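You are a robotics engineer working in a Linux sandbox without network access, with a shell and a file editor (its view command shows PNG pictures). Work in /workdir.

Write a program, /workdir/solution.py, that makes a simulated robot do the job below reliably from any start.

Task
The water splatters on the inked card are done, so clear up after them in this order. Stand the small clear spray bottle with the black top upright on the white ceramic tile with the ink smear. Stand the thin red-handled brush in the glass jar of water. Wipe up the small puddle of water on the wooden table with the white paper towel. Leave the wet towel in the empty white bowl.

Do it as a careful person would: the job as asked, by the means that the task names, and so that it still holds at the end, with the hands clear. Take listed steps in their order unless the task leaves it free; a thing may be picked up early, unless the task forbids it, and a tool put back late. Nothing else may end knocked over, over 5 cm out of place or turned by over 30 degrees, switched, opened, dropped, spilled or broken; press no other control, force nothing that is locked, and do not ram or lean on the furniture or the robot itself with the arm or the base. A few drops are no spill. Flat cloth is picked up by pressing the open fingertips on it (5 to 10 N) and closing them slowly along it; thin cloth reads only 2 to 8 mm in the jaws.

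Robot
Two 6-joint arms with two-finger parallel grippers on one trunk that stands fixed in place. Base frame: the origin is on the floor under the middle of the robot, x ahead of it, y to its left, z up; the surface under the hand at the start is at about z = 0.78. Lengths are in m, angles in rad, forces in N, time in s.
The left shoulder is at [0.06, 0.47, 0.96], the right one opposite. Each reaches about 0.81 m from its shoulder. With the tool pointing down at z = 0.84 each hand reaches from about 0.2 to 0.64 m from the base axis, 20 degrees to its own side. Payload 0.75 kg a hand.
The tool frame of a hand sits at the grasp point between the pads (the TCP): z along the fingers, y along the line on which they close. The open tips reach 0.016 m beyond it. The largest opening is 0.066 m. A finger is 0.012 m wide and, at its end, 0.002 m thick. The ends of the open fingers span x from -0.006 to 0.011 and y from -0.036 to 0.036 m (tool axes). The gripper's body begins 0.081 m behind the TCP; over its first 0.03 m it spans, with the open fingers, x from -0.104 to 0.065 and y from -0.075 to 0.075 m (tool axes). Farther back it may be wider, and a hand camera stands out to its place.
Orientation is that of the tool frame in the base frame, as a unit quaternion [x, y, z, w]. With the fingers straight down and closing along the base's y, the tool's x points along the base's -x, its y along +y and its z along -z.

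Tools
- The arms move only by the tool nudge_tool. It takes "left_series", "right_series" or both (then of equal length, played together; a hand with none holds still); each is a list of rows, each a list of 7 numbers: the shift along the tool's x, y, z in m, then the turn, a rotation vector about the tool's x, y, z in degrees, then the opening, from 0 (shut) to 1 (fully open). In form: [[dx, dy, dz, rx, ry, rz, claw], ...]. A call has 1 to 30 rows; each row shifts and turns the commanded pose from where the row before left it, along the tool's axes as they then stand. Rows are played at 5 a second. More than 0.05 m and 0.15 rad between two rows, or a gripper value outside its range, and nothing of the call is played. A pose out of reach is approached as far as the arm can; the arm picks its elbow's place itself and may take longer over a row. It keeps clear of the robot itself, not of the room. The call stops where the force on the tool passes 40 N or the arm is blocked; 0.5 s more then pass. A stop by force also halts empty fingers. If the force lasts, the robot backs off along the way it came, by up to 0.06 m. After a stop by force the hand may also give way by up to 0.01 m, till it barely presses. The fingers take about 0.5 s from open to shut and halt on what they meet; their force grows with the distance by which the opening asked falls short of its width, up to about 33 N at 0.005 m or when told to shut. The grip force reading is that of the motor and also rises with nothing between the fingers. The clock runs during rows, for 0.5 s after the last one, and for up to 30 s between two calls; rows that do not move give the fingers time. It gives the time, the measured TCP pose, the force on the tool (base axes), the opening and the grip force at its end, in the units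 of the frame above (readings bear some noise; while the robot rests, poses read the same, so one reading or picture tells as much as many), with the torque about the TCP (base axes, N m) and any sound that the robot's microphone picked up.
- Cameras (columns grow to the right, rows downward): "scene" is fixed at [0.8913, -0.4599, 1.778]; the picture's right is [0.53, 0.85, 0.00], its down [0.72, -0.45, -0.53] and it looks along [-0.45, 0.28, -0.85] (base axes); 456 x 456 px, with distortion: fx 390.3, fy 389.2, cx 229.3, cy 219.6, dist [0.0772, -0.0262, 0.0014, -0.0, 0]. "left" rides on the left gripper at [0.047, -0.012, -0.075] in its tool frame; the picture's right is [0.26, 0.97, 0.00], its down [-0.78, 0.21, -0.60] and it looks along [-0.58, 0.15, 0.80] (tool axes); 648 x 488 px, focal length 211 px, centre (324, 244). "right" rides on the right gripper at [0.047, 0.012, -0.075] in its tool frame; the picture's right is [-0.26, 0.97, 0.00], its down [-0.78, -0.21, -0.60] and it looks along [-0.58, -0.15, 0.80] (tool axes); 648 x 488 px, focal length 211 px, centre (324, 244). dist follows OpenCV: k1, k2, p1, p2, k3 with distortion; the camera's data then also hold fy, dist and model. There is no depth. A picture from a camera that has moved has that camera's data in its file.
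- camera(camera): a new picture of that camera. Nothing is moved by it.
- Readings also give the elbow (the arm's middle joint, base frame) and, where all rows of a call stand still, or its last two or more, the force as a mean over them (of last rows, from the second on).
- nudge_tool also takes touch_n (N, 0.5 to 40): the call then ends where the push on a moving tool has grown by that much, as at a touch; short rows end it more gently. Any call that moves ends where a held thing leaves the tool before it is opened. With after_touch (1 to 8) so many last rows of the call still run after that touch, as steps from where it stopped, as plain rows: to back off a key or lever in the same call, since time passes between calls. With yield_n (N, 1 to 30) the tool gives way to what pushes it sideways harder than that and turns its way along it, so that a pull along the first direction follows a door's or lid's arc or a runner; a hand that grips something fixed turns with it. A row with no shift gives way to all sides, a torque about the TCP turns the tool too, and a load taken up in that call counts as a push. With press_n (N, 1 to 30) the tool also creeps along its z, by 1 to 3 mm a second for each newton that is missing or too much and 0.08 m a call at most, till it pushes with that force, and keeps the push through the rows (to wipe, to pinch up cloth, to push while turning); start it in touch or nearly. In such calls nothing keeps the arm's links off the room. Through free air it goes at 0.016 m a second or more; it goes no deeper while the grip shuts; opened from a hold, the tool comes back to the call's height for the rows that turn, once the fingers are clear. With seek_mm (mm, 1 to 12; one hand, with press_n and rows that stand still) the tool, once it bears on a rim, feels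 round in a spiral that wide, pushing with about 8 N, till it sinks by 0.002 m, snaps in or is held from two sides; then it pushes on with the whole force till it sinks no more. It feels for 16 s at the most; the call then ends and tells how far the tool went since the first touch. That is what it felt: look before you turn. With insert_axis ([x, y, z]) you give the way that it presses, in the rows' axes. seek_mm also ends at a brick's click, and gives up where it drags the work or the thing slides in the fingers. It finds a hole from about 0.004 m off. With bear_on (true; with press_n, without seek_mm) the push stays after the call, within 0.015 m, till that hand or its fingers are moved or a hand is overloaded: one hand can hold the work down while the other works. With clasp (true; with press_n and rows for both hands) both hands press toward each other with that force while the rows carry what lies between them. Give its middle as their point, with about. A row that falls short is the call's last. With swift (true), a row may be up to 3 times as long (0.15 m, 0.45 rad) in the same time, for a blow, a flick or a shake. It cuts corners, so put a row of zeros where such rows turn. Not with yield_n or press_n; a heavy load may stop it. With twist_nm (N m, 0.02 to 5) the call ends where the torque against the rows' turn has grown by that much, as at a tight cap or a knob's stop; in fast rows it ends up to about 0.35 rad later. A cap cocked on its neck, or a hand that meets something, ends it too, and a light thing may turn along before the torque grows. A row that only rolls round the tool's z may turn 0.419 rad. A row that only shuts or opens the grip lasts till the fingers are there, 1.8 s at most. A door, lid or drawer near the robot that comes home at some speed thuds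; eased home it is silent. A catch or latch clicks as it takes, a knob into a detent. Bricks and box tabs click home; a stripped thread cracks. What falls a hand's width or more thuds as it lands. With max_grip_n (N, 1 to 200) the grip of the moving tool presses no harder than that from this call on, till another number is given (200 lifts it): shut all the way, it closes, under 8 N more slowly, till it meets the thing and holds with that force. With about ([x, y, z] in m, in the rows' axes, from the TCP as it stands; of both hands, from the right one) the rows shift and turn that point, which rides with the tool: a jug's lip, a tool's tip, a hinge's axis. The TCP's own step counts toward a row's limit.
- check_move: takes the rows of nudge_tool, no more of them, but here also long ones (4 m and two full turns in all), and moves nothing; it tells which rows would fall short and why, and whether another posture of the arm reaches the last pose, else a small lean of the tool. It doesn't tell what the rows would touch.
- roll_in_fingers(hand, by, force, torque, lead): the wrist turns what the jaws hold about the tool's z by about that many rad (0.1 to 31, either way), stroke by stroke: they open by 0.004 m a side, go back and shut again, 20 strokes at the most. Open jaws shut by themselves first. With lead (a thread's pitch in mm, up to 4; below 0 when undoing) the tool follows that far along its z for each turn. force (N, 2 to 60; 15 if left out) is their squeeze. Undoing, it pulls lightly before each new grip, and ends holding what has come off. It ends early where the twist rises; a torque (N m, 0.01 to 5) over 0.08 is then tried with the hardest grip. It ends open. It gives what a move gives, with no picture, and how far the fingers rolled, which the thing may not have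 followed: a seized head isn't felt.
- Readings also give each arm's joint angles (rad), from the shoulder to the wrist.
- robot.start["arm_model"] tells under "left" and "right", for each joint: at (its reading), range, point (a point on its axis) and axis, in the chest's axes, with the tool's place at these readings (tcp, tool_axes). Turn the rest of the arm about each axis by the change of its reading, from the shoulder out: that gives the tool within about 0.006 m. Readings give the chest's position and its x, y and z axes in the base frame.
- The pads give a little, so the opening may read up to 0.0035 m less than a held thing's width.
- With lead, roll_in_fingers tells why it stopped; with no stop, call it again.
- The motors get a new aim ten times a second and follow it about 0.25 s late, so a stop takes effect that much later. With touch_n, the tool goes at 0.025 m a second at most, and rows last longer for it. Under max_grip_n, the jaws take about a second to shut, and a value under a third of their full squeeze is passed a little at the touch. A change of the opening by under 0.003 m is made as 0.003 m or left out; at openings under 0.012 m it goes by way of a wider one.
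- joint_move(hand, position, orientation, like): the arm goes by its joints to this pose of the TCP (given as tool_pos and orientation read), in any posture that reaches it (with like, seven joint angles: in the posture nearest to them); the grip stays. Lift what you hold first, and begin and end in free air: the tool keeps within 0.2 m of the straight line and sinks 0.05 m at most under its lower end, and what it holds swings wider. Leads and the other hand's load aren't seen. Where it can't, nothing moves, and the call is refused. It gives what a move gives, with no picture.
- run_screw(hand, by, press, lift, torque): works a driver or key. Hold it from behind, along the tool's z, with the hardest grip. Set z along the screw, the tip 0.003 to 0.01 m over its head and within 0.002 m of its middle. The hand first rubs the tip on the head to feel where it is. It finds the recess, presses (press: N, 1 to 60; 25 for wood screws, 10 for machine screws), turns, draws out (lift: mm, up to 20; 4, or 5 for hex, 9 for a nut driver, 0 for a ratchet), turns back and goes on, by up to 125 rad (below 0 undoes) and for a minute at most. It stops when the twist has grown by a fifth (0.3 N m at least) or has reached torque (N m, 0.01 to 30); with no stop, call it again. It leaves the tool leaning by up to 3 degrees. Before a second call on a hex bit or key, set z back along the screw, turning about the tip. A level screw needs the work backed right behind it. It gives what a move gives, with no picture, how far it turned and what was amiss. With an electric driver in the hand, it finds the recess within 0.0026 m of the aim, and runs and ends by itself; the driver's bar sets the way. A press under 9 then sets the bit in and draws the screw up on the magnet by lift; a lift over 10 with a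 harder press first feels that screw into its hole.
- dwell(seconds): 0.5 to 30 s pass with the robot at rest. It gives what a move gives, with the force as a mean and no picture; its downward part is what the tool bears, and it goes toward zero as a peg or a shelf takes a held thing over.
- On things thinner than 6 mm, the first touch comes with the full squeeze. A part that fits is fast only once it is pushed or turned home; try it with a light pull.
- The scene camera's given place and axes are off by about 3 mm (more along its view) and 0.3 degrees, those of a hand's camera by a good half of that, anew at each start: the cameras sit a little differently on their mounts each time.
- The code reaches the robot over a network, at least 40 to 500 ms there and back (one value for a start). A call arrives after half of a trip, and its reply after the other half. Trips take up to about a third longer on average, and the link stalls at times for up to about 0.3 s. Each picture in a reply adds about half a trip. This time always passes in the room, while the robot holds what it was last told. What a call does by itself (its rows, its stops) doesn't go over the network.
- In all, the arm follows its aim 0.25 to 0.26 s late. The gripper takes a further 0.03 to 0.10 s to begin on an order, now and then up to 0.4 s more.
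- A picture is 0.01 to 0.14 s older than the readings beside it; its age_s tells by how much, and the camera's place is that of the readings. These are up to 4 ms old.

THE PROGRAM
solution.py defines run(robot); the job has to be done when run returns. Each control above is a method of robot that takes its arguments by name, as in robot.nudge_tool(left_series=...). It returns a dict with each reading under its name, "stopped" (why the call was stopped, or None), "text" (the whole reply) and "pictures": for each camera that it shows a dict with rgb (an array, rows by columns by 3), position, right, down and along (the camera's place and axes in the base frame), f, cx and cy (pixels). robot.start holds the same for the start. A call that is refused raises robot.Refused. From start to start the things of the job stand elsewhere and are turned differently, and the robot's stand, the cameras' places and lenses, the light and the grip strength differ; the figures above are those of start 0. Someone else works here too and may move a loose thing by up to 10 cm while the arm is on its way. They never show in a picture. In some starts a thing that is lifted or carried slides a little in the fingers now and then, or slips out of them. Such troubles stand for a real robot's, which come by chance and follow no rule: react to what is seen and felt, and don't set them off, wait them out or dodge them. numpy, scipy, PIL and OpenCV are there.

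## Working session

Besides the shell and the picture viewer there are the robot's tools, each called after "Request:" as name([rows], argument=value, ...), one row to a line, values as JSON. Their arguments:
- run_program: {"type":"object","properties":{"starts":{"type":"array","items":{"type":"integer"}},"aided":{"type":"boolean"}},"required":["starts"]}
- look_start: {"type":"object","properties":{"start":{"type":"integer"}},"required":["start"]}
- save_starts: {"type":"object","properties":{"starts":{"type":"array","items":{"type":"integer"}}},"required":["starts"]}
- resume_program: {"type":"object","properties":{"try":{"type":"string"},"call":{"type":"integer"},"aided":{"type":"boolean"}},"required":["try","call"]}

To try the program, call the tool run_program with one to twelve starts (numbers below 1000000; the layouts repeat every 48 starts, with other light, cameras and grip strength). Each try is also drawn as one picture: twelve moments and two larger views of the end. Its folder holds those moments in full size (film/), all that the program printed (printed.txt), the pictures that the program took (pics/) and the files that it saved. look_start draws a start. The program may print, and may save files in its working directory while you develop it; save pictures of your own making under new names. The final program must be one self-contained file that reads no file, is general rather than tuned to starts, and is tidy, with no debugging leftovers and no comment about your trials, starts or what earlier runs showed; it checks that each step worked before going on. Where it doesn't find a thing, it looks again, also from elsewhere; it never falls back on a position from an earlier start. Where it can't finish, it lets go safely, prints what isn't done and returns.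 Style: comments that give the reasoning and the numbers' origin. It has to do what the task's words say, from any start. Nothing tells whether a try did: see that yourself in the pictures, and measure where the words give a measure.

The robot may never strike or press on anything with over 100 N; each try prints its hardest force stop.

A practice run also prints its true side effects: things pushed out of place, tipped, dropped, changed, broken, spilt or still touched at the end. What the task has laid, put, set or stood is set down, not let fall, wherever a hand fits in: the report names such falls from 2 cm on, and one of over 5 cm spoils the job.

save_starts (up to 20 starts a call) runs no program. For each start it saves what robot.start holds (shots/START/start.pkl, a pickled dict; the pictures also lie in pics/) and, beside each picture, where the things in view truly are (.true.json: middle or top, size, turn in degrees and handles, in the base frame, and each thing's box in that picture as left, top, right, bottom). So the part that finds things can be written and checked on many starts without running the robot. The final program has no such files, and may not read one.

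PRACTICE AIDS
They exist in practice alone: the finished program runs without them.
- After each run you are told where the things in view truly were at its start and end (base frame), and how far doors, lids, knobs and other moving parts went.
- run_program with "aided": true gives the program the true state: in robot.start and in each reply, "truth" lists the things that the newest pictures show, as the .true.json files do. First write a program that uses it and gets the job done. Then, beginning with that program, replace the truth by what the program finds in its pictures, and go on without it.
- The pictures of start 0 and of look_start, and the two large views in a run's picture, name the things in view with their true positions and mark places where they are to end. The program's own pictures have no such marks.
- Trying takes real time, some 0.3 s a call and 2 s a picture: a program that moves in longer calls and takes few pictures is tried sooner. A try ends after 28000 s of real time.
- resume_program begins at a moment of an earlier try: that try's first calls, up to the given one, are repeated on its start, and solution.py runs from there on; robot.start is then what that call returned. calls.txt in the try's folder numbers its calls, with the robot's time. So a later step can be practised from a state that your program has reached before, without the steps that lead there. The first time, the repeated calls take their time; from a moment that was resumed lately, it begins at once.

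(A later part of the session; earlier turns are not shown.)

```bash
cd /workdir/dev; cat p3_arm.py
```

```text
# ---------------------------------------------------------------------------------------------------------------------
# The arms

# A hull round one finger, in tool axes from the face of its pad.
FINGER = np.array([[0.012, 0, 0.017], [-0.007, 0, 0.017], [-0.016, 0, -0.04], [-0.016, 0, -0.085],
                   [0.022, 0.003, -0.02], [0.028, 0.025, -0.037], [0.028, 0.05, -0.06], [0, 0.05, -0.085]])
# The two edges of the fingertips. The front one is the lower when the lean is above 0.
TIP_FRONT, TIP_BACK = np.array([0.011, 0, 0.016]), np.array([-0.006, 0, 0.016])


def fingers(opening):
    return [(FINGER + [0, opening / 2, 0]) * [1, side, 1] for side in (1, -1)]


def hand_points(opening):
    """Points on the outside of the hand, in tool axes."""
    half = np.array(box((-0.015, 0.018), [opening / 2 + 0.015], [-0.01])  # fingers
                    + box((-0.025, 0, 0.028), [opening / 2 + 0.03], (-0.035, -0.055))  # their roots
                    + box((-0.03, 0, 0.03), (0.015, 0.045, 0.077), (-0.072, -0.095))  # their rail
                    + box([0.067], [0.022], (-0.068, -0.088))  # camera
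                    + box((-0.11, -0.085, -0.06), [0.026], (-0.095, -0.135))  # the body's long side
                    + box((-0.04, 0.04), [0.035], (-0.15, -0.19, -0.23)))  # wrist
    return np.vstack([half, half * [1, -1, 1]])


def wrist(tcp, axes):
    return tcp - WRIST * axes[:, 2]


class Arm:
    """One arm, moved to poses (TCP, tool axes) of the scene camera's frame in spite of its faulty readings."""

    JOINTS = [0, 1, 3, 4, 5, 6]  # the third of the seven readings belongs to no joint and stays 0
    # How large the faults may be. Together they make up the 2 to 6 degrees and few millimetres of the description.
    FAULT_SIZES = np.r_[np.array([1.5, 1.5, 1.5, 4, 3, 3]) * DEG,  # offsets of the joints
                        [1.5 * DEG] * 3,  # give of shoulder, elbow and wrist under gravity, per m of lever
                        [0.012, 0.012, 0.004],  # shift of the scene camera's frame: 3 mm and 0.3 degrees at 1.2 m
                        [0.002] * 3]  # seat of the hand camera

    def __init__(self, robot, side):
        self.robot, self.side = robot, side
        model, chest = robot.start["arm_model"][side], np.array(robot.start["chest position"])
        self.zero, self.limits, hinges, pins = (np.array(model[key])[self.JOINTS]
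                                                for key in ("at", "range", "axis", "point"))
        self.hinges, self.pins = unit(hinges), pins + chest
        self.shoulder = self.pins[1]
        self.zero_tcp = np.array(model["tcp"]) + chest
        self.zero_axes = Rotation.from_matrix(np.transpose(model["tool_axes"])).as_matrix()
        self.faults = np.zeros(15)
        self.fixes = []  # where the camera was seen to be, at which joint readings
        self.claw = 1.0
        self.drag = np.array([0, 0.3, 0, 0, 0, 0])  # which way friction holds each joint back, from -1 to 1
        self.read(robot.start)
        view = View(robot.start["pictures"][side])
        axes = Rotation.from_quat(robot.start[side + "_orientation"]).as_matrix()
        self.mount = axes.T @ (view.place - robot.start[side + "_tool_pos"]), axes.T @ view.axes
        self.wood = view.wood

    def read(self, reply):
        self.joints = np.array(reply[self.side + "_joint angles"])[self.JOINTS]
        self.opening = reply[self.side + "_opening"]
        self.elbow = np.array(reply[self.side + "_elbow"])

    # Where the arm is

    def nominal(self, joints):
        """TCP, tool axes and Jacobian as the robot itself reckons them."""
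        axes, shift, hinges, pins = np.eye(3), np.zeros(3), [], []
        for hinge, pin, rotation in zip(self.hinges, self.pins, turn(self.hinges * (joints - self.zero)[:, None])):
            hinges.append(axes @ hinge)
            pins.append(axes @ pin + shift)
            axes, shift = axes @ rotation, shift + axes @ (pin - rotation @ pin)
        tcp = axes @ self.zero_tcp + shift
        return tcp, axes @ self.zero_axes, np.hstack([np.cross(hinges, tcp - np.array(pins)), hinges]).T

    def actual(self, joints, faults=None):
        """The same with the faults put in."""
        faults = self.faults if faults is None else faults
        lever = self.nominal(joints)[2][2]
        give = np.array([0, faults[6], faults[7], faults[8], faults[8], 0])
        tcp, axes, jacobian = self.nominal(joints + faults[:6] - give * lever)
        return tcp + faults[9:12], axes, jacobian

    def pose(self):
        return self.actual(self.joints)[:2]

    def bodies(self):
        """Hulls round hand, fingers, upper arm and forearm (6 cm thick), to mask them out of other cameras' views."""
        tcp, axes = self.pose()
        link = np.array(box(*[(-0.03, 0.03)] * 3))
        hand = hand_points(self.opening)
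        return ([tcp + part @ axes.T for part in [hand[hand[:, 2] < -0.06]] + fingers(self.opening)]
                + [np.vstack([self.elbow + link, end + link]) for end in (self.shoulder, wrist(tcp, axes))])

    def lens(self, joints, faults):
        tcp, axes, _ = self.actual(joints, faults)
        return tcp + axes @ (self.mount[0] + faults[12:]), axes @ self.mount[1]

    def look(self, reply=None):
        """A view of the hand's camera, without the fingers."""
        view = View((reply or self.robot.camera(camera=self.side))["pictures"][self.side], self.wood)
        view.place, view.axes = self.mount
        view = view.without(fingers(self.opening))
        view.joints = self.joints
        view.place, view.axes = self.lens(self.joints, self.faults)
        return view

    def calibrate(self, views, scene):
        """Learn the faults from these views and correct their poses. The first time, the doubt narrows in rounds."""
        earlier = self.fixes
        for shift, spin in [(0.004, 1.0)] if earlier else [(0.02, 6.0), (0.008, 2.0), (0.004, 1.0)]:
            self.fixes = list(earlier)
            for view in views:
                change, spread, match = align(view, scene, np.diag([shift] * 3 + [spin * DEG] * 3) ** 2)
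                if match > 0.45:  # pictures that are not in register hardly correlate
                    seen = view.moved(change)
                    # The fit knows nothing of play in the joints or of things' thickness, so it is trusted less.
                    noise = 4 * spread + np.diag([0.0015] * 3 + [0.4 * DEG] * 3) ** 2
                    self.fixes.append((view.joints, seen.place, seen.axes, np.linalg.inv(noise)))
            self.refit()
            for view in views:
                view.place, view.axes = self.lens(view.joints, self.faults)

    def refit(self):
        """Least squares over all fixes; those that disagree count less and less (six errors square to 6 on average)."""
        for tolerance in (1e4, 100, 20, 10, 10):
            information = np.diag(self.FAULT_SIZES ** -2)
            pull = -information @ self.faults
            for joints, place, axes, weight in self.fixes:
                poses = [self.lens(joints, self.faults + nudge) for nudge in np.eye(16, 15) * 1e-4]
                misses = np.array([np.r_[place - p, turn_of(axes @ a.T)] for p, a in poses])
                miss, slope = misses[15], (misses[15] - misses[:15]) / 1e-4
                weight = weight / (1 + miss @ weight @ miss / tolerance)
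                information, pull = information + slope @ weight @ slope.T, pull + slope @ weight @ miss
            self.faults = self.faults + np.linalg.solve(information, pull)

    # What it can reach

    def solve(self, tcp, axes, joints):
        """Joint readings for a pose, by damped Newton steps from the given ones; None if there are none."""
        for _ in range(25):
            now, now_axes, jacobian = self.actual(joints)
            miss = np.r_[tcp - now, turn_of(axes @ now_axes.T)]
            if np.abs(miss).max() < 3e-4:
                return joints
            step = jacobian.T @ np.linalg.solve(jacobian @ jacobian.T + 1e-4 * np.eye(6), miss)
            joints = np.clip(joints + step * min(1, 0.5 / np.abs(step).max()), *self.limits.T)
        return None

    def bearing(self, point):
        return heading_of(point - self.shoulder)

    def span(self, tcp, axes):
        return np.linalg.norm(wrist(tcp, axes) - self.shoulder)

    def posture(self, tcp, axes):
        """Joint readings for a pose, always with the elbow up and the wrist bent down, so that no move flips them."""
        joints = np.array([self.bearing(wrist(tcp, axes)) * self.hinges[0, 2], 0.3, 1.5, 0, 1.0, 0])
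        rest = self.actual(joints)[1].T @ axes
        roll = np.arctan2(rest[1, 0] - rest[0, 1], rest[0, 0] + rest[1, 1])
        joints[5] = roll * np.sign(self.hinges[5] @ self.zero_axes[:, 2])
        found = self.solve(tcp, axes, np.clip(joints, *self.limits.T))
        if found is None and abs(roll) > 2.6:  # near half a turn, the other way round may be the one within range
            joints[5] *= -1
            found = self.solve(tcp, axes, np.clip(joints, *self.limits.T))
        return found

    def strain(self, tcp, axes):
        """A cost for poses near the arm's limits and singular postures: 0 is at ease, 1 begins to be awkward."""
        joints = self.posture(tcp, axes) if self.span(tcp, axes) < 0.63 else None  # upper arm plus forearm
        if joints is None:
            return np.inf
        room = np.minimum(joints - self.limits[:, 0], self.limits[:, 1] - joints).min()
        excess = [(1.1 - joints[2]) / 0.2,  # a straightening elbow, at which the joints' friction ...
                  (0.85 - joints[2]) / 0.05,  # ... soon reads as a force near the 40 N that stops a call
                  (joints[2] - 2.3) / 0.15,  # a folded elbow
                  (0.4 - joints[4]) / 0.15,  # a straight wrist
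                  (abs(joints[3]) - 1.2) / 0.4,  # a twisted forearm
                  (0.3 - room) / 0.1,  # any joint near its end
                  (0.2 - apart(wrist(tcp, axes), self.shoulder)) / 0.04]  # the wrist near the arm's own base
        return (np.maximum(excess, 0) ** 2).sum()

    # Moving

    def command(self, joints):
        """The pose to ask for so that the soft joints come to rest at these readings.

        The numbers are the joints' lag behind their command in degrees, as their own readings give it. The shoulder
        bears the arm, so its friction and its sag grow with the lever.
        """
        lever = abs(self.nominal(joints)[2][2, 1])
        friction = np.array([0.25, 0.5 + 1.3 * lever, 0.5, 0.3, 0.35, 0.2])
        sag = np.array([0, 2.4 * lever - 0.5, 0, 0, 0, 0])
        return self.nominal(joints + (self.drag * friction - sag) * DEG)[:2]

    def play(self, rows, **options):
        """Play rows, 30 to a call. Any stop (force, a blocked arm, a lost load) is trouble."""
        for first in range(0, len(rows), 30):
            series = {self.side + "_series": np.array(rows[first:first + 30]).tolist()}
            reply = self.robot.nudge_tool(**series, **options)
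            self.read(reply)
            if reply["stopped"]:
                raise Trouble(reply["stopped"])

    def move(self, tcp, axes=None, step=0.025, claw=None):
        """Take the TCP straight to a pose, by step a row, while the wrist turns the way that its joints allow."""
        here, here_axes = self.pose()
        axes = here_axes if axes is None else axes
        begin, end = self.joints, self.posture(tcp, axes)
        if end is None:
            raise Trouble("a pose is out of reach")
        self.claw = self.claw if claw is None else claw
        count = int(max(np.linalg.norm(tcp - here) / step, np.abs(end - begin).max() / 0.12,
                        np.linalg.norm(turn_of(here_axes.T @ axes)) / 0.11)) + 1
        rows, before, (last, last_axes) = [], begin, self.command(begin)
        for part in np.arange(1, count + 1) / count:
            between = begin + part * (end - begin)
            joints = self.solve(here + part * (tcp - here), self.actual(between)[1], between)
            joints = between if joints is None else joints
            self.drag = np.clip(self.drag + (joints - before) / (0.2 * DEG), -1, 1)  # friction reverses with the joint
            point, point_axes = self.command(joints)
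            shift, spin = point - last, turn_of(last_axes.T @ point_axes)
            parts = int(max(np.linalg.norm(shift) / 0.045, np.linalg.norm(spin) / 0.14)) + 1  # within a row's limits
            rows += [np.r_[(last_axes @ turn(spin * i / parts)).T @ shift / parts, spin / parts / DEG, self.claw]
                     for i in range(parts)]
            before, last, last_axes = joints, point, point_axes
        self.play(rows)

    def settle(self, tcp, axes, step):
        """Move, and correct what friction leaves over, down to 3 mm."""
        for _ in range(3):
            self.move(tcp, axes, step)
            if np.linalg.norm(tcp - self.pose()[0]) < 0.003:
                break

    def jaws(self, claw, rows, press=None, **options):
        """Bring the jaws to claw in the course of so many rows, pressing straight down meanwhile if asked to."""
        if press:
            options.update(press_n=press, insert_axis=(-self.pose()[1][2]).tolist())
        begin = claw if claw == self.claw else np.clip(self.opening / FULL_OPENING, 0, 1)
        # Under 12 mm the gripper makes small changes by way of a wider opening, which would let go.
        values = [value for value in np.linspace(begin, claw, rows + 1)[1:-1] if value * FULL_OPENING > 0.012]
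        self.claw = claw
        self.play([np.r_[np.zeros(6), value] for value in values + [claw, claw]], **options)

    def touch_down(self, force):
        """Creep down until the hand sinks no more. Friction drowns the force reading, so the height has to tell."""
        for index in range(12):  # a free hand sinks 2 mm a call or more
            height = self.pose()[0][2]
            self.jaws(self.claw, 4, press=force)
            if index and self.pose()[0][2] > height - 0.0007:  # the first call may only take up the friction
                return
        raise Trouble("the hand meets nothing to rest on")
```

```bash
cd /workdir/dev; sed -n 1,400p p4_job.py
```

```text
# ---------------------------------------------------------------------------------------------------------------------
# The job

Post = namedtuple("Post", "centre radius top")  # an upright cylinder to keep clear of
Load = namedtuple("Load", "arm name rod origin")  # what is held, its pose in tool axes, and where to put it back
Option = namedtuple("Option", "cost arm poses detail", defaults=[None])  # one way of doing something

MODELS = {"bottle": BOTTLE, "brush": BRUSH}
# About half of a perfect fit counts as found; of the towel, 10 cm2 have to show.
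LEAST_SCORES = {"bottle": 0.5, "brush": 0.5, "jar": 0.48, "bowl": 0.55, "tile": 0.5, "puddle": 0.35, "towel": 0.001}
# A grasp asks for more of the brush, since one that was shifted along itself still half fits.
GRASP_SCORES = {"bottle": 0.5, "brush": 0.7}
# From these scores on a thing is in full view, so that its middle can be trusted to a few millimetres.
CLEAR_SCORES = {"jar": 0.55, "bowl": 0.65, "tile": 0.78}
# What the jaws read with the thing between them: its width less the give of pads and wall. Empty jaws read 0.
# Below its range the bottle has slid down to its tapering top, which is no hold.
HELD_WIDTHS = {"bottle": (0.026, 0.036), "brush": (0.001, 0.012), "towel": (0.0005, 0.04)}
# The fingertips pass 5 cm over the tallest thing, the brush in the jar, and the hanging towel clears the table.
TRAVEL_HEIGHT = 1.02


def outline(post):
    ring = toward(np.arange(12) * np.pi / 6) * post.radius
    return np.vstack([at(post.centre, z) + ring for z in (TABLE, post.top)])


def zigzag(patch, heading):
    """Turning points of strokes over a patch of cells, square to heading. Lanes of 2 cm overlap under the wad."""
    across, along = toward(heading), toward(heading + np.pi / 2)
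    offsets, points = patch @ across, []
    lanes = np.linspace(offsets.max() - 0.01, offsets.min() + 0.01, int(np.ptp(offsets) / 0.02) + 1)
    for index, lane in enumerate(lanes):
        strip = patch[np.abs(offsets - lane) < 0.01] @ along
        if len(strip):
            ends = (strip.max(), strip.min()) if index % 2 else (strip.min(), strip.max())
            points += [at(lane * across + end * along, TABLE) for end in ends]
    return points


def cheapest(options, what):
    """The option that costs least, with the arm's mean strain over its poses added.

    Costs are squares of a drawback over the size at which it begins to matter. A total of 60, almost eight times
    that size, is no longer safe.
    """
    best, least = None, 60.0
    for option in sorted(options, key=lambda option: option.cost):
        cost = option.cost
        for pose in option.poses:
            if cost < least:
                cost += option.arm.strain(*pose) / len(option.poses)
        if cost < least:
            best, least = option, cost
    if best is None:
        raise Trouble("no safe way to " + what)
    return best


class Job:
    def __init__(self, robot):
        self.robot = robot
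        self.arms = [Arm(robot, "left"), Arm(robot, "right")]
        self.first_scene = View(robot.start["pictures"]["scene"])
        self.first_views = {arm: arm.look(robot.start) for arm in self.arms}
        self.last_seen = {}  # each thing's place on the table
        self.posts = {}  # the tall things of the job
        self.clutter = []  # other obstacles
        self.bottle_home = None  # where the bottle stood: a free spot once it has been taken
        self.wood = self.look_alikes = self.water = None  # maps: bare table, white things that are no towel, wet cells
        self.load = None
        self.drawn_clear = self.crumpled = self.soaked = self.wiped = False

    def other(self, arm):
        return self.arms[arm is self.arms[0]]

    def nearest_arm(self, name):
        return min(self.arms, key=lambda arm: apart(arm.shoulder, self.last_seen[name]))

    def holds(self, arm):
        return self.load is not None and self.load.arm is arm

    # Getting about

    def clearance(self, points, ignore=None):
        """The least gap between points and an obstacle. Heights and the stand are surer than places: 8 mm credit."""
        gaps = [np.maximum(points[:, 0] - 0.18, points[:, 2] - 0.835) + 0.008]  # front and top of the robot's stand
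        bases = [Post(arm.shoulder, 0.08, 1.0) for arm in self.arms]
        for post in [post for name, post in self.posts.items() if name != ignore] + self.clutter + bases:
            gaps.append(np.maximum(apart(points, post.centre) - post.radius, points[:, 2] - post.top + 0.008))
        return np.min(gaps)

    def crowding(self, poses, opening, ignore=None):
        """A cost for a hand that has less than 28 mm of room, in steps of the 5 mm by which the arm may stray."""
        points = np.vstack([tcp + hand_points(opening) @ axes.T for tcp, axes in poses])
        gap = min(self.clearance(points, ignore), points[:, 2].min() - TABLE + 0.012)
        return (max(0.028 - gap, 0) / 0.005) ** 2

    def above(self, arm, tcp, axes, height=TRAVEL_HEIGHT):
        """The point at that height over tcp, drawn in as far as it takes to keep the elbow well bent."""
        point = at(tcp, height)
        while arm.span(point, axes) > 0.56:
            point = point - 0.005 * toward(arm.bearing(wrist(point, axes)))
        return point

    def travel(self, arm, tcp, axes, claw=1.0, alone=True):
        """Go to a pose over the top of everything; if alone, the other arm makes way first."""
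        if alone:
            self.park(self.other(arm))
        claw = None if self.holds(arm) else claw
        here, here_axes = arm.pose()
        if here[2] < TRAVEL_HEIGHT - 0.03:
            arm.move(self.above(arm, here, here_axes))
        if tcp[2] < TRAVEL_HEIGHT - 0.03:
            arm.move(self.above(arm, tcp, axes), axes, 0.035, claw)
        arm.move(tcp, axes, 0.03, claw)

    def park(self, arm):
        """Take an arm out of the other's way: back over the stand or, with a load, to its own side of the table."""
        side = np.sign(arm.shoulder[1])
        x, y, heading = (0.33, 0.48, 0) if self.holds(arm) else (0.17, 0.27, -0.7)
        rest = np.array([x, y * side, TRAVEL_HEIGHT + 0.02])
        if np.linalg.norm(arm.pose()[0] - rest) > 0.04:
            self.travel(arm, rest, attitude(heading * side, 0), alone=False)

    # Looking

    def scene(self):
        view = View(self.robot.camera(camera="scene")["pictures"]["scene"], self.first_scene.wood)
        return view.without([body for arm in self.arms for body in arm.bodies()])

    def all_eyes(self):
        """Views of the loaded hand, the free hand and the scene camera."""
        arms = self.load.arm, self.other(self.load.arm)
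        return [arm.look().without(self.other(arm).bodies()) for arm in arms] + [self.scene()]

    def vantage(self, arm, point, distances, keep_from=(), along=None):
        """A pose whose fingers, and so its camera, aim at point.

        If that is easy, it looks from the first of the distances, and within 45 degrees of the line along.
        """
        options = []
        for distance, swing in itertools.product(distances, np.arange(-100, 101, 25) * DEG):
            heading = arm.bearing(point) + swing
            tcp = at(point, TRAVEL_HEIGHT) - distance * toward(heading)
            axes = attitude(heading, np.arctan2(distance, TRAVEL_HEIGHT - TABLE - 0.02) + 2 * DEG)
            cost = swing ** 2 + 10 * abs(distance - distances[0]) + self.crowding([(tcp, axes)], FULL_OPENING)
            for body in keep_from:  # two hands stand out by 0.11 m each
                cost += (max(0.25 - min(apart(body, tcp), apart(body, wrist(tcp, axes))), 0) / 0.015) ** 2
            if along is not None:
                cost += (max(np.cos(45 * DEG) - abs(toward(heading) @ along), 0) / 0.2) ** 2
            options.append(Option(cost, arm, [(tcp, axes)]))
        return cheapest(options, "look there").poses[0]

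    def overlook(self, point):
        """Views of a point from a free hand over it and from the scene camera. They also refine that arm's model."""
        arm = min(self.arms, key=lambda arm: (self.holds(arm), apart(arm.shoulder, point)))
        self.travel(arm, *self.vantage(arm, point, [0.06, 0.02, -0.03, 0.11, 0.17, 0.24, 0.32]))
        view, scene = arm.look().without(self.other(arm).bodies()), self.scene()
        arm.calibrate([view], scene)
        return [view, scene]

    def post_watcher(self, point, along=None):
        """Let the free hand watch a point from the side, as the load hides it from the hand that holds it."""
        tcp, axes = self.load.arm.pose()
        arm = self.other(self.load.arm)
        pose = self.vantage(arm, point, [0.25, 0.3, 0.35, 0.4, 0.45], [tcp, wrist(tcp, axes)], along)
        self.travel(arm, *pose, alone=False)

    def past_tall_things(self, views):
        """The views with the tall things masked out, which would else be taken for something flat behind them."""
        bodies = [outline(Post(post.centre, post.radius + 0.006, post.top + 0.004)) for post in self.posts.values()]
        return [view.without(bodies) for view in views]

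    def survey(self):
        """Learn the arms' faults and where everything is."""
        views = [self.first_scene]
        for arm in self.arms:
            side = np.sign(arm.shoulder[1])
            own = [self.first_views[arm]]
            # These poses cover the arm's half of the table and differ in every joint, which tells the faults apart.
            for x, y, z, heading, lean in [(0.36, 0.42, 1.02, -70, 0), (0.5, 0.25, 1.0, -110, 20),
                                           (0.47, 0.1, 1.0, -20, 25), (0.33, 0.05, 1.0, 20, 20)]:
                self.travel(arm, np.array([x, y * side, z]), attitude(heading * side * DEG, lean * DEG))
                own.append(arm.look())
            arm.calibrate(own, self.first_scene)
            views += own
        if not self.note("bottle", find_standing_bottle(views, WORK_AREA, BOTTLE + [NOT_A_PLUG])):
            self.seek("bottle")
        self.bottle_home = self.last_seen["bottle"]
        # The purple heat tool, 55 mm high, is the one other thing near the job that is tall enough to be in the way.
        purple = chart(views, "purple", 0.03) > 0.3
        self.clutter = [Post(point, 0.02, TABLE + 0.055) for point in GRID[::8, ::8][purple[::8, ::8]]]
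        for name in ("jar", "bowl", "tile", "brush", "puddle", "towel"):
            if not self.note(name, self.find(name, views, WORK_AREA)):
                self.seek(name)

        views = self.past_tall_things(views)
        from_puddle, from_towel = (apart(GRID, self.last_seen[name]) for name in ("puddle", "towel"))
        # The puddle reaches 35 mm from its middle, and the towel's corners 125 mm.
        covered = (np.fmax(chart(views, "pale"), chart(views, "wet")) > 0.3) & (from_puddle > 0.06)
        self.wood = ~grow(shrink(blur(covered, 1) > 0.5, 7), 11) & (GRID[..., 0] > TABLE_EDGE + 0.014)
        self.look_alikes = grow(shrink(chart(views, "grey") > 0.5, 5), 13) & (from_towel > 0.14)
        self.water = from_puddle < 0.035
        return True

    def find(self, name, views, allowed):
        """The best candidate for a thing within the allowed cells."""
        if name == "bottle":
            rods = [find_standing_bottle(views, allowed), find_lying_bottle(views, allowed)]
            if "tile" in self.last_seen:
                # Cameras disagree by some millimetres about tall things. On the plain tile the nearest one will do.
                rod = find_standing_bottle(views[:1], allowed & (apart(GRID, self.last_seen["tile"]) < 0.04))
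                rods.append(rod._replace(score=rod.score - 0.2))
        elif name == "brush":
            # In the jar its tip slides to the far wall. It leans on the outside only by mishap, so that loses ties.
            inside, outside = (find_propped_brush(views, self.last_seen["jar"], runs)
                               for runs in ((-0.06, -0.036), (0.025, 0.15)))
            rods = [find_lying_brush(views, allowed), inside, outside._replace(score=outside.score - 0.1)]
        elif name == "towel":
            return self.find_towel(views, allowed & (apart(GRID, self.last_seen["tile"]) > TILE_HALF + 0.015))
        else:
            return peak(allowed * place_map(self.past_tall_things(views) if name == "puddle" else views, name)[0])
        # To a single camera a standing rod looks like one lying behind it, so standing wins a near tie.
        return max(rods, key=lambda rod: rod.score + 0.12 * rod.axis[2])

    def find_towel(self, views, allowed):
        flat_views = self.past_tall_things(views)
        if not self.crumpled:
            return largest_sheet((chart(flat_views, "white", 0.005) > 0.5) & allowed)
        # Crumpled it is smaller and greyer. It is in the bowl only if no part worth pinching (15 cm2) lies outside.
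        outside = largest_sheet((chart(flat_views, "grey", 0.012) > 0.7) & allowed & ~self.look_alikes)
        return outside if outside.score > 0.0015 else find_creases(views[0], self.last_seen["bowl"])

    def note(self, name, found):
        """Remember where a thing is and the room that it takes; False if the candidate is not good enough."""
        if found.score < LEAST_SCORES[name]:
            return False
        if name == "bottle":
            centre = at(found.foot + 0.065 * found.axis, TABLE)  # it is 0.13 m tall
            upright = found.axis[2] > 0.5
            self.posts[name] = Post(centre, BOTTLE_RADIUS if upright else 0.065, TABLE + (0.14 if upright else 0.04))
        elif name == "brush":
            centre = at(found.foot + 0.086 * found.axis, TABLE)  # it is 0.172 m long
            if found.axis[2] > 0.5:
                self.posts[name] = Post(found.foot + 0.135 * found.axis, 0.03, TABLE + 0.165)  # the part over the rim
        else:
            centre = found.centre
            if name == "jar":
                self.posts[name] = Post(centre, JAR_RADIUS, TABLE + JAR_HEIGHT)
            elif name == "bowl":
                self.posts[name] = Post(centre, BOWL_RADIUS, TABLE + BOWL_HEIGHT)
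        self.last_seen[name] = centre
        return True

    def seek(self, name, goal=None):
        """Look for a thing where it was last, then ever farther off; keep an eye on its goal meanwhile."""
        near = self.last_seen.get(name, GRID[WORK_AREA].mean(0))
        elsewhere = np.array(box((0.32, 0.55), (-0.36, -0.18, 0, 0.18, 0.36), [TABLE]))
        for point in [near] + sorted(elsewhere, key=lambda point: apart(point, near)):
            views = self.overlook(point)
            if goal:
                self.revise(goal, views)
            # A thing may have been moved by 0.1 m, and reaches up to as far again from its middle.
            found = self.find(name, views, WORK_AREA & (apart(GRID, point) < 0.2))
            if self.note(name, found):
                return found
        raise Trouble("cannot find the " + name)

    def revise(self, name, views):
        """Follow a tile, jar or bowl that may have been moved by 0.1 m; False if it is gone and not found again."""
        (scores, sight), distance = place_map(views, name), apart(GRID, self.last_seen[name])
        here, nearby = (peak(scores * (distance < reach)) for reach in (0.01, 0.13))
        # Hand and load hide parts of it and so lower its score; only a clearly better or an empty place means "gone".
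        gone = sight[distance < 0.01].mean() > 0.6 and here.score < max(0.7 * nearby.score, 0.25)
        # The jar's like circles can stand in for each other, so without that its place is only refined.
        clear = nearby.score > CLEAR_SCORES[name] and (name != "jar" or here.score == nearby.score)
        return self.note(name, nearby) if gone or clear else True

    def check_goal(self, name, views):
        """Make sure that the load's goal is still where the way down was planned for."""
        before = self.last_seen[name]
        if not self.revise(name, views):
            self.put_back()
            self.seek(name)
            raise Trouble(f"the {name} had to be looked for")
        if apart(before, self.last_seen[name]) > 0.015:
            raise Trouble(f"the {name} has been moved")

    # Holding

    def lift(self, arm, name, rod, height):
        self.load = Load(arm, name, rod, arm.pose())
        self.posts.pop(name, None)
        self.check_grip()
        tcp, axes = arm.pose()
        arm.move(self.above(arm, tcp, axes, tcp[2] + height), axes, 0.01)
        self.check_grip()

    def check_grip(self):
        arm, name = self.load.arm, self.load.name
        self.last_seen[name] = at(arm.pose()[0], TABLE)
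        if not HELD_WIDTHS[name][0] < arm.opening < HELD_WIDTHS[name][1]:
            self.load = None
            raise Trouble(f"the {name} is not in the jaws")

    def held_rod(self):
        tcp, axes = self.load.arm.pose()
        return Rod(tcp + axes @ self.load.rod.foot, axes @ self.load.rod.axis, 1)

    def side_sight(self, view):
        """How well a view would show a swivel of the held brush: 1 if it sees all of it along the pads' line."""
        (tcp, axes), brush = self.load.arm.pose(), self.held_rod()
        _, [sight] = rod_score(view, BRUSH, brush.foot[None], brush.axis[None])
        return sight * abs(unit(tcp - view.place) @ axes[:, 1])

    def check_seat(self, view, may_swivel):
        """See whether the held rod has slid along itself or swivelled between the pads, and allow for it.

        It goes by one view, since the errors between two cameras would pass for a swivel.
        """
        self.check_grip()
        held, (tcp, axes) = self.load.rod, self.load.arm.pose()
        # The bottle can slide down by 35 mm before the jaws tell, so the search for it is centred lower. Its own hand
        # sees it from behind, which tells its angle less well than the side view of the brush does.
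        model, lower, unsure = (HELD_BOTTLE, 0.014, 5 * DEG) if self.load.name == "bottle" else (BRUSH, 0, 2 * DEG)
        guess = Rod(tcp + axes @ (held.foot - lower * held.axis), axes @ held.axis, 1)
        # The shifts across the rod and the small turn only take up the errors of camera and grasp.
        shifts = np.array([held.axis * 0.022, [0, 0.004, 0], np.cross(held.axis, [0, 0.005, 0])])
        found = refind_rod([view], model, guess, shifts @ axes.T, axes[:, 1] * (24 if may_swivel else 8) * DEG, tcp)
        if found.score > 0.55:
            # The grasp is known better than a picture tells, so only what exceeds the picture's error is believed.
            angle = np.arcsin(np.cross(held.axis, found.axis @ axes)[1]) if may_swivel else 0
            slide = (found.foot - tcp) @ found.axis - held.foot @ held.axis
            rotation = turn([0, angle - np.clip(angle, -unsure, unsure), 0])
            shift = (slide - np.clip(slide, -0.006, 0.006)) * held.axis
            home, home_axes = self.load.origin
            self.load = self.load._replace(rod=Rod(rotation @ (held.foot + shift), rotation @ held.axis, found.score),
                                           origin=(home - home_axes @ shift, home_axes))

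    def let_go(self):
        """Open slowly, by 2 to 3 cm, and draw back along the fingers."""
        arm, name = self.load.arm, self.load.name
        self.check_grip()
        tcp, axes = arm.pose()
        self.load = None
        arm.jaws(min(arm.opening / FULL_OPENING + (0.33 if name == "brush" else 0.5), 1), 5)
        arm.move(tcp - 0.08 * axes[:, 2], axes, 0.01)

    def put_back(self):
        arm, (tcp, axes) = self.load.arm, self.load.origin
        self.travel(arm, tcp + UP * 0.03, axes)
        arm.move(tcp + UP * 0.005, axes, 0.005)
        arm.touch_down(2)
        self.let_go()

    def recover(self):
        """After trouble: find out what is still held, and take the hands out from among the things."""
        for arm in self.arms:
            arm.jaws(arm.claw, 2)  # jaws that lost their load get the time to shut
            if self.holds(arm):
                with contextlib.suppress(Trouble):
                    self.check_grip()
            tcp, axes = arm.pose()
            if tcp[2] > TRAVEL_HEIGHT - 0.03:
                continue
            if self.holds(arm):
                arm.move(self.above(arm, tcp, axes, max(tcp[2], self.load.origin[0][2] + 0.04)), axes, 0.01)
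            else:
                if arm.claw == 0 and arm.opening > 0.0005:  # an unfinished grasp
                    arm.jaws(min(arm.opening / FULL_OPENING + 0.2, 1), 2)
                arm.move(tcp - 0.05 * axes[:, 2], axes, 0.01)

    # Grasping and standing rods

    def stance(self, held, base, heading, tilt):
        """The hand's pose that stands the held rod at base, tilted toward heading about a point 4 cm up."""
        axes = attitude(heading, np.arctan2(-held.axis[0], -held.axis[2]) - tilt)
        foot = base - 0.04 * np.tan(tilt) * toward(heading)
        return foot - axes @ held.foot, axes

    def best_stance(self, arm, held, base, tilts, rise, opening, ignore):
        """The easiest stance, with its poses: down, raised by rise, and drawn back. The first tilt is liked best."""
        options = []
        for swing, tilt in itertools.product(np.arange(-120, 121, 12) * DEG, tilts):
            heading = arm.bearing(base) + swing
            tcp, axes = self.stance(held, base, heading, tilt)
            poses = [(tcp, axes), (tcp + rise * axes @ held.axis, axes), (tcp - 0.06 * axes[:, 2], axes)]
            cost = 0.5 * swing ** 2 + ((tilt - tilts[0]) / (10 * DEG)) ** 2 + self.crowding(poses, opening, ignore)
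            options.append(Option(cost, arm, poses, (heading, tilt)))
        return cheapest(options, "stand it there")

    def close_in(self, arm, name, rod, held, axes, standoffs, shifts, hinge):
        """Near a grasp by stages, finding the rod anew at each; returns the grasp's pose.

        The camera rides on the hand, so this also cancels what is left of the arm's faults.
        """
        retreat = arm.pose()
        offset = heading_of(axes[:, 1]) - heading_of(rod.axis)
        for index, standoff in enumerate(standoffs):
            if index:
```

```bash
cd /workdir/dev; sed -n 400,780p p4_job.py; cat t6.py
```

```text
            if index:
                arm.settle(rod.foot - axes @ held.foot + standoff, axes, 0.008)
            pivot = rod.foot + 0.1 * rod.axis  # in the part that shows best
            found = refind_rod([arm.look()], MODELS[name], rod, shifts, hinge, pivot)
            # Once the fingers are near, following the rod far sideways would push it.
            aside = (found.foot + 0.1 * found.axis - pivot) @ axes[:, 1]
            if found.score < GRASP_SCORES[name] or (index and abs(aside) > 0.012):
                arm.move(*retreat, step=0.012)
                raise Trouble(f"the {name} is no longer where it was")
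            rod = found
            if hinge.any():
                axes = turn(UP * (offset + heading_of(rod.axis) - heading_of(axes[:, 1]))) @ axes
        return rod.foot - axes @ held.foot, axes

    def reach_for_lying(self, name, rod, goal, grips, leans, opening, depth):
        """Bring open fingers astride a lying rod; returns the arm, the rod in tool axes and the grasp's pose.

        grips are distances from the foot and leans are toward the foot, the first of each being liked best: the more
        the fingers point to the foot, the more they point down when the rod stands. The tips end depth under its axis.
        """
        options = []
        sideways = np.array([0, 8, -8, 16, -16, 24, -24]) * DEG  # to dodge a neighbour
        for arm, grip, lean, tilt in itertools.product(self.arms, grips, leans, sideways):
            axes = turn(rod.axis * tilt) @ attitude(heading_of(rod.axis), np.arcsin(rod.axis[2]) - lean)
            tcp = rod.foot + (grip - TIP_BACK[0]) * rod.axis - depth * UP - axes @ TIP_BACK
            tcp -= axes[:, 2] * np.tan(abs(tilt)) * (opening / 2 + 0.004)  # the lower finger lands first
            poses = [(tcp - back * axes[:, 2] + rise * UP, axes)
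                     for back, rise in ((0, 0), (0.04, 0), (0.08, 0), (0.08, 0.05))]
            cost = (((grip - grips[0]) / 0.015) ** 2 + ((lean - leans[0]) / (10 * DEG)) ** 2 + (tilt / (8 * DEG)) ** 2
                    + 20 * (arm is not self.nearest_arm(goal)) + self.crowding(poses, opening, name))
            options.append(Option(cost, arm, poses[::2]))
        _, arm, [(tcp, axes), (start, _)], _ = cheapest(options, "grasp the " + name)
        held = Rod(axes.T @ (rod.foot - tcp), axes.T @ rod.axis, 1)
        self.travel(arm, start, axes, opening / FULL_OPENING)
        tcp, axes = self.close_in(arm, name, rod, held, axes, [start - tcp, UP * 0.03, UP * 0.006],
                                  np.eye(2, 3) * 0.02, UP * 6 * DEG)
        return arm, held, tcp, axes

    # The bottle

    def on_tile(self, arm):
        """The tile's middle, or up to 1 cm short of it at the end of the arm's reach."""
        centre = at(self.last_seen["tile"], TABLE + TILE_HEIGHT)
        return centre - toward(arm.bearing(centre)) * np.clip(apart(centre, arm.shoulder) - 0.74, 0, 0.01)

    def tile_stance(self, arm, held):
        return self.best_stance(arm, held, self.on_tile(arm), [0], 0.03, FULL_OPENING, "bottle")

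    def pick_standing_bottle(self, bottle):
        """Take it from the side, with the fingers aslant, so that the hand keeps off both the button and the table."""
        options = []
        for arm, lean in itertools.product(self.arms, np.arange(30, 76, 7.5) * DEG):
            upright = attitude(0, lean).T @ UP
            held = Rod(-0.072 * upright + [0.002, 0, 0.002], upright, 1)  # under the collar, over the centre of mass
            try:
                poses = self.tile_stance(arm, held).poses  # the same lean has to serve at the tile
            except Trouble:
                continue
            later = arm.strain(*poses[0]) + self.crowding(poses, FULL_OPENING, "bottle")
            for swing in np.arange(-120, 121, 12) * DEG:
                axes = attitude(arm.bearing(bottle.foot) + swing, lean)
                poses = [(bottle.foot - axes @ held.foot - back * axes[:, 2], axes) for back in (0, 0.05, 0.1)]
                cost = (later + 0.5 * swing ** 2 + ((lean - 45 * DEG) / (15 * DEG)) ** 2
                        + self.crowding(poses, FULL_OPENING, "bottle"))
                options.append(Option(cost, arm, poses[::2], held))
        _, arm, [_, (start, axes)], held = cheapest(options, "grasp the bottle")
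        self.travel(arm, start, axes)
        tcp, axes = self.close_in(arm, "bottle", bottle, held, axes, [-back * axes[:, 2] for back in (0.1, 0.04, 0)],
                                  np.diag([0.02, 0.02, 0.003]), np.zeros(3))
        if np.linalg.norm(tcp - arm.pose()[0]) > 0.003:
            arm.settle(tcp, axes, 0.004)
        arm.jaws(0.0, 4, max_grip_n=25)  # ample for 60 ml of water, and it spares the thin wall
        self.lift(arm, "bottle", held, 0.04)

    def pick_lying_bottle(self, bottle):
        """Take up a fallen bottle. If that grip cannot stand it on the tile, lay it down turned for a better one."""
        leans = np.array([32, 25, 38, 5, -10, -25]) * DEG
        arm, held, tcp, axes = self.reach_for_lying("bottle", bottle, "tile", [0.068], leans, FULL_OPENING, 0.0095)
        arm.move(tcp, axes, 0.005)
        arm.jaws(0.0, 4, max_grip_n=25)
        self.lift(arm, "bottle", held, 0.12)  # room for its foot to swing down
        placer = self.nearest_arm("tile")
        if arm is placer and held.axis[2] < -0.2:
            return
        spot, options = at(self.bottle_home, tcp[2]), []
        for swing in np.array([90, -90, 110, -110, 130, -130, 150, -150]) * DEG:  # its top toward the placer
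            poses = [(spot, turn(UP * (placer.bearing(spot) + swing - heading_of(axes @ held.axis))) @ axes)]
            options.append(Option(self.crowding(poses, FULL_OPENING, "bottle") + 3 * np.cos(swing), arm, poses))
        self.load = self.load._replace(origin=cheapest(options, "turn the bottle round").poses[0])
        self.put_back()

    def carry_bottle(self, arm, tcp, axes, short):
        """Carry it low and upright to so far short of a pose, round what is in the way rather than over it."""
        def between(first, last, part):
            return first + part * (last - first), turn(swing * part) @ here_axes

        self.park(self.other(arm))
        here, here_axes = arm.pose()
        swing = turn_of(axes @ here_axes.T)
        body = self.load.rod.foot + np.outer([0, 0.04, 0.08], self.load.rod.axis)
        options = []
        for aside, rise in [(0, 0), (0.05, 0), (-0.05, 0), (0.1, 0), (-0.1, 0), (0, 0.05), (0, 0.1)]:
            last = tcp + rise * UP
            first = at(here, max(here[2], last[2])) + aside * unit(np.cross(UP, tcp - here))  # height is gained first
            poses = [((here + first) / 2, here_axes)] + [between(first, last, part) for part in np.linspace(0, 1, 11)]
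            gap = self.clearance(np.vstack([p + body @ a.T for p, a in poses]), "bottle") - BOTTLE_RADIUS
            cost = (20 * abs(aside) + 50 * rise + self.crowding(poses, 2 * BOTTLE_RADIUS, "bottle")
                    + (max(0.025 - gap, 0) / 0.005) ** 2)
            stop = between(first, last, np.interp(short, [0, apart(first, last)], [1, 0]))
            options.append(Option(cost, arm, [(first, here_axes), stop, (tcp, axes)]))
        for point, point_axes in cheapest(options, "carry the bottle").poses[:2 if short else 3]:
            if np.linalg.norm(point - arm.pose()[0]) > 0.01:
                arm.move(point, point_axes, 0.018)

    def bottle_step(self):
        if not self.load:
            bottle = self.seek("bottle", goal="tile")
            if bottle.axis[2] < 0.5:
                self.pick_lying_bottle(bottle)
                return False
            if apart(bottle.foot, self.last_seen["tile"]) < TILE_HALF - BOTTLE_RADIUS - CELL:  # all its foot is on it
                return True
            self.pick_standing_bottle(bottle)
        # A foot that has slid down would shove the tile along. So look for a slide before setting out, and again
        # where the foot begins to overhang the tile.
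        for short in (TILE_HALF + 0.01, 0):
            self.check_seat(self.load.arm.look(), may_swivel=False)
            _, arm, [_, over, _], (heading, _) = self.tile_stance(self.load.arm, self.load.rod)
            self.carry_bottle(arm, *over, short)
        self.post_watcher(self.last_seen["tile"])
        # Taken standing, it hangs plumb under the pads and can only slide; taken lying, its weight may swivel it too.
        taken_lying = (self.load.origin[1] @ self.load.rod.axis)[2] < 0.9
        for rise in (0.018, 0.004):  # the last millimetres are left to touch
            views = self.all_eyes()
            self.check_goal("tile", views)
            self.check_seat(views[0], may_swivel=taken_lying)
            tcp, axes = self.stance(self.load.rod, self.on_tile(arm), heading, 0)
            arm.move(tcp + UP * rise, axes, 0.004)
        arm.touch_down(2)
        self.let_go()
        return False

    # The brush

    def pick_brush(self, brush):
        """Take it so far up the handle that the fingers stay over the jar's rim, with the fingertips on the table."""
        grips, leans = [0.112, 0.124, 0.136], np.array([25, 18, 10, 3, -5, 32]) * DEG
        propped = brush.axis[2] > 0.1
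        if propped:  # against the jar's outside: grip it in the air, clear of the point that rests on the rim
            rest = JAR_HEIGHT / brush.axis[2]
            grips = [rest + 0.025 if rest < 0.14 else rest - 0.045]
        arm, held, tcp, axes = self.reach_for_lying("brush", brush, "jar", grips, leans, 0.025, 0.004)
        if propped:
            arm.settle(tcp + 0.008 * axes[:, 2], axes, 0.005)  # deeper, as no table tells the height
            arm.jaws(0.0, 3, max_grip_n=200)
        else:
            arm.jaws(0.21, 2)  # 3 mm beside the 8 mm handle, so that the tips have little way to scrape
            arm.touch_down(3)
            arm.jaws(0.0, 1, press=3, max_grip_n=200)
        # The jaws centre it along y; in x and z it lies off by as much as the hand missed its pose.
        held = held._replace(foot=held.foot + (tcp - arm.pose()[0]) @ axes * [1, 0, 1])
        # Jaws tilted by over 12 degrees reach less than 2 mm past the handle's middle, and within 5 cm of the table's
        # edge a slip would end on the floor. Neither is a grasp to carry it high with.
        risky = abs(axes[2, 1]) > np.sin(12 * DEG) or self.last_seen["brush"][0] < TABLE_EDGE + 0.05
        if risky and not propped and not self.drawn_clear:
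            self.lift(arm, "brush", held, 0.008)
            self.draw_brush_clear()
        else:
            self.lift(arm, "brush", held, 0.06)

    def draw_brush_clear(self):
        """Move it just over the table to bare wood with room for a square grasp, half its length from the edge."""
        arm, brush = self.load.arm, self.held_rod()
        (tcp, axes), square = arm.pose(), attitude(heading_of(brush.axis), -25 * DEG)
        body = brush.foot + np.outer(np.linspace(0, 0.172, 9), brush.axis)
        options = []
        for shift in np.array(box(*[np.linspace(-0.1, 0.1, 11)] * 2, [0])):
            way = np.outer([0.25, 0.5, 0.75, 1], shift)
            rows, columns, _ = ((body + shift - GRID[0, 0]) / CELL).T
            covered = 1 - ndimage.map_coordinates(self.wood, [rows, columns], order=0).mean()
            drawbacks = [np.linalg.norm(shift) / 0.08, covered / 0.2,
                         (TABLE_EDGE + 0.086 - body[4, 0] - shift[0]) / 0.015,
                         (0.02 - self.clearance(np.vstack(body + way[:, None]))) / 0.005]
            cost = ((np.maximum(drawbacks, 0) ** 2).sum() + self.crowding([(tcp + step, axes) for step in way], 0.025)
                    + self.crowding([(tcp + shift, square)], 0.025) / 3)  # the next grasp can still dodge a little
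            options.append(Option(cost, arm, [(tcp + shift, axes)]))
        arm.move(*cheapest(options, "draw the brush clear").poses[0], step=0.008)
        self.drawn_clear = True
        arm.touch_down(2)
        self.let_go()

    def brush_step(self):
        if not self.load:
            brush = self.seek("brush", goal="jar")
            # In the jar it leans outward; against the jar's outside it leans inward.
            if brush.axis[2] > 0.5 and brush.axis @ (self.last_seen["brush"] - self.last_seen["jar"]) > 0:
                return True
            self.pick_brush(brush)
            if not self.load:  # laid down for a better grasp
                return False
        level = TABLE + JAR_FLOOR + 0.003
        # It goes in tilted away from the hand, so that it comes to lean on the rim and not on the fingers.
        _, arm, [_, over, _], (heading, tilt) = self.best_stance(
            self.load.arm, self.load.rod, at(self.last_seen["jar"], level), np.array([15, 8, 22, 0]) * DEG,
            0.115, 0.025, "jar")
        self.travel(arm, *over)
        self.post_watcher(self.last_seen["jar"], along=arm.pose()[1][:, 1])  # a swivel shows along the pads' line
        for rise in (0.095, 0.04, 0.0):  # the tip just over the mouth, halfway in, and at the floor
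            views = self.all_eyes()
            self.check_goal("jar", views[1:])
            view = max((view.revealing("red") for view in views), key=self.side_sight)
            if self.side_sight(view) > 0.2:  # below this, one pixel of error would pass for 10 degrees
                self.check_seat(view, may_swivel=True)
            tcp, axes = self.stance(self.load.rod, at(self.last_seen["jar"], level), heading, tilt)
            arm.move(tcp + rise * axes @ self.load.rod.axis, axes, 0.008)
        self.let_go()
        return False

    # The towel

    def pinch_options(self, towel, wiper):
        """Pinches near the towel's middle, closing along its length, so that it hangs as short as it can."""
        depth = ndimage.distance_transform_edt(towel.mask) * CELL
        inner = GRID[depth > min(0.02, 0.6 * depth.max())]
        spread, directions = np.linalg.eigh(np.cov(GRID[towel.mask][:, :2].T))
        for arm, nearer in itertools.product(self.arms, (0, 0.015, 0.03, 0.06)):
            point = inner[np.argmin(apart(inner, towel.centre - nearer * toward(arm.bearing(towel.centre))))]
            # Either hand may bring it to the puddle, but from there on it belongs in the wiper.
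            place_cost = (25 if self.soaked else 2) * (arm is not wiper) + (apart(point, towel.centre) / 0.015) ** 2
            for swing, lean in itertools.product(np.arange(-90, 91, 15) * DEG, np.array([0, 12, 22, 32, 42]) * DEG):
                axes = attitude(arm.bearing(point) + swing, lean)
                tcp = point - axes @ TIP_FRONT + UP * 0.002
                askew = (1 - (axes[:2, 1] @ directions[:, 1]) ** 2) * (1 - spread[0] / spread[1])
                cost = (place_cost + (lean / (22 * DEG)) ** 2 + 0.3 * swing ** 2 + 4 * askew
                        + self.crowding([(tcp, axes), (tcp + 0.06 * UP, axes)], FULL_OPENING))
                yield Option(cost, arm, [(tcp, axes)], point)

    def pinch_towel(self, wiper):
        towel = self.seek("towel")
        _, arm, [(tcp, axes)], point = cheapest(self.pinch_options(towel, wiper), "pinch the towel")
        self.travel(arm, tcp + 0.07 * UP, axes)
        arm.move(tcp + 0.012 * UP, axes, 0.008)
        paper = chart([arm.look()], "grey", 0.004)[shrink(towel.mask, 7) & (apart(GRID, point) < 0.08)]
        if np.sum(paper < 0.5) > 0.3 * np.isfinite(paper).sum():  # more is missing than folds and shadows explain
            raise Trouble("the towel is no longer where it was")
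        arm.touch_down(6)  # cloth takes 5 to 10 N and slow jaws
        self.crumpled = True
        arm.jaws(0.0, 10, press=6, max_grip_n=200)
        self.lift(arm, "towel", None, 0.18)  # straight up till its corners hang free, so that it sweeps nothing along

    def take_towel(self):
        """Get the towel into the hand that reaches the bowl, by way of the puddle.

        Laid on the puddle it begins to soak it up, and both hands reach it there. The second pinch, across the first,
        gathers it into a wad that wipes well and fits the bowl.
        """
        wiper = self.nearest_arm("bowl")
        for _ in range(3):
            if not self.load:
                self.pinch_towel(wiper)
            if self.holds(wiper) and self.soaked:
                return
            self.lower_towel([self.last_seen["puddle"]])
            self.let_go()
            self.soaked = True
        raise Trouble("the towel is out of the wiping hand's reach")

    def lower_towel(self, way):
        """Bring the fingertips to 1 cm over the first point, in an attitude that serves for all points of the way."""
        arm, options = self.load.arm, []
        pinched_lean = np.arccos(-self.load.origin[1][2, 2])  # at this lean the paper lies under the tips
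        for lean, swing in itertools.product(np.array([0, 12, 24, 34]) * DEG, np.array([0, 30, -30, 60, -60]) * DEG):
            axes = attitude(arm.bearing(way[0]) + swing, lean)
            poses = [(point - axes @ TIP_FRONT + UP * 0.002, axes) for point in way]
            by_reach = sorted(poses, key=lambda pose: arm.span(*pose))
            cost = ((lean - pinched_lean) / (20 * DEG)) ** 2 + swing ** 2 + self.crowding(poses, 0.005)
            options.append(Option(cost, arm, [poses[0], by_reach[0], by_reach[-1]]))
        tcp, axes = cheapest(options, "wipe").poses[0]
        self.travel(arm, self.above(arm, tcp, axes), axes)
        arm.move(tcp + UP * 0.01, axes, 0.012)

    def look_for_water(self):
        """Update the map of the water. What is hidden stays as it was; wiping may have spread it by a wad's width."""
        centre = self.last_seen["puddle"]
        wet, judged = find_water(self.past_tall_things(self.overlook(centre))[0], self.wood)
        self.water = np.where(judged, wet, self.water) & (apart(GRID, centre) < (0.13 if self.wiped else 0.07))

    def wipe_step(self):
        self.look_for_water()
        if self.wiped and self.water.sum() * CELL ** 2 < 1e-4:  # 1 cm2 is a drop, or a speck in the grain
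            return True
        self.take_towel()
        arm, centre = self.load.arm, self.last_seen["puddle"]
        # Wipe 15 mm beyond the water, but keep 25 mm from flat things and the wad's radius from tall ones.
        room = ~grow(~self.wood, 21)
        for post in self.posts.values():
            room &= apart(GRID, post.centre) > post.radius + 0.055
        patch = GRID[(grow(self.water, 13) & room) | (apart(GRID, centre) < 0.015)]
        way = [centre]
        for heading in (arm.bearing(centre), arm.bearing(centre) + np.pi / 2):  # crosswise, as the wad trails
            strokes = zigzag(patch, heading)
            way += min(strokes, strokes[::-1], key=lambda points: apart(points[0], way[-1]))
        way.append(centre)
        self.lower_towel(way)
        arm.touch_down(3)
        tcp, axes = arm.pose()
        rows = []
        for begin, end in zip(way, way[1:]):
            count = int(apart(begin, end) / 0.008) + 1  # 4 cm a second gives the paper time to drink
            rows += [np.r_[axes.T @ (end - begin) / count, 0, 0, 0, 0]] * count
        self.wiped = True
        arm.play(rows, press_n=3, insert_axis=(-axes[2]).tolist())
        arm.move(self.above(arm, tcp, axes), axes, 0.015)
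        self.check_grip()
        return False

    def bowl_step(self):
        if not self.load:
            towel = self.seek("towel", goal="bowl")
            if apart(towel.centre, self.last_seen["bowl"]) < 0.055:  # over the bowl's floor
                return True
            self.take_towel()
        arm, bowl = self.load.arm, self.last_seen["bowl"]
        axes = attitude(arm.bearing(bowl), 0)
        self.travel(arm, at(bowl, TABLE + 0.19), axes)  # its corners hang just over the rim
        self.post_watcher(bowl)
        for height in (0.1, 0.036):  # at last the tips are 15 mm over the floor, and the wad lies on it
            self.check_goal("bowl", self.all_eyes())
            # The wad hangs from the tips' front edge.
            arm.move(at(self.last_seen["bowl"], TABLE + height) - 0.008 * axes[:, 0], axes, 0.012)
        self.let_go()
        return False

    # Seeing it through

    def finish(self):
        """Set down what is still held and take both hands clear."""
        if self.load:
            self.put_back()
        for arm in self.arms:
            self.park(arm)
        return True

    def persist(self, step):
        """Repeat a step until it sees its result. Doing and checking take two turns; the rest is for mishaps."""
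        troubles = []
        for _ in range(10):
            try:
                if step():
                    return True
            except (Trouble, self.robot.Refused) as trouble:
                print("Trouble:", trouble)
                with contextlib.suppress(Trouble, self.robot.Refused):
                    self.recover()
                    if self.load and str(trouble) in troubles:  # the same again: another grasp may do better
                        self.put_back()
                troubles.append(str(trouble))
        return False


def run(robot):
    job = Job(robot)
    steps = [(job.survey, "find the things"),
             (job.bottle_step, "stand the bottle on the tile"),
             (job.brush_step, "stand the brush in the jar"),
             (job.wipe_step, "wipe up the puddle"),
             (job.bowl_step, "leave the towel in the bowl"),
             (job.bottle_step, "see that the bottle still stands on the tile"),
             (job.brush_step, "see that the brush still stands in the jar")]
    while steps and job.persist(steps[0][0]):  # the order is part of the job, so no step is skipped
        steps.pop(0)
    if not job.persist(job.finish):
        steps.append((job.finish, "take the hands clear"))
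    for _, words in steps:
        print("Not done:", words)
# side factor of the watcher for recorded holds, and for every lean
from rp import *
import clean as S
res=[]
for d in rundirs(27,26,25,24):
    E=pickle.load(open(d+'/eyes.pkl','rb')); E=[e for e in E if e['kind']=='eyes' and e['load'][0]=='brush']
    if not E: continue
    e=E[0]; job=S.Job(Replay(d)); job.last_seen=e['seen']; job.posts={k:S.Post(*p) for k,p in e['posts'].items()}
    jar=e['seen']['jar']; arm=job.nearest_arm('jar'); w=job.other(arm); line=[]
    for lean in (25,10,-5):
        A=attitude(0,-lean*DEG); held=Rod(A.T@(-(0.118*toward(0.)-0.004*UP-A@TIP_BACK)),A.T@toward(0.),1)
        o=job.best_stance(arm,held,at(jar,0.79),np.array([15,8,22,0])*DEG,0.115,0.025,'jar'); tcp,axes=o.poses[1]; r=[]
        for along in (None,axes[:,1]):
            p,a=job.vantage(w,jar,[0.25,0.3,0.35,0.4,0.45],[tcp,wrist(tcp,axes)],along); cam=p+a@w.mount[0]
            H1=tcp+hand_points(0.007)@axes.T; H2=p+hand_points(0.066)@a.T
            r+=[abs(unit(tcp-cam)@axes[:,1]),apart(p,jar),w.strain(p,a),np.linalg.norm(H1[:,None]-H2,axis=-1).min()]
        res.append(r)
        if r[0]<0.6: line.append('L%d h%.0f  %.2f d%.2f s%.1f g%.2f -> %.2f d%.2f s%.1f g%.2f'%(lean,o.detail[0]/DEG,*r)+' %s'%p[:2].round(2))
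    if line: print(d[-3:],jar[:2].round(2),len(line),line[0])
res=np.array(res); print(np.percentile(res,[0,5,10,25,50,100],axis=0))
```

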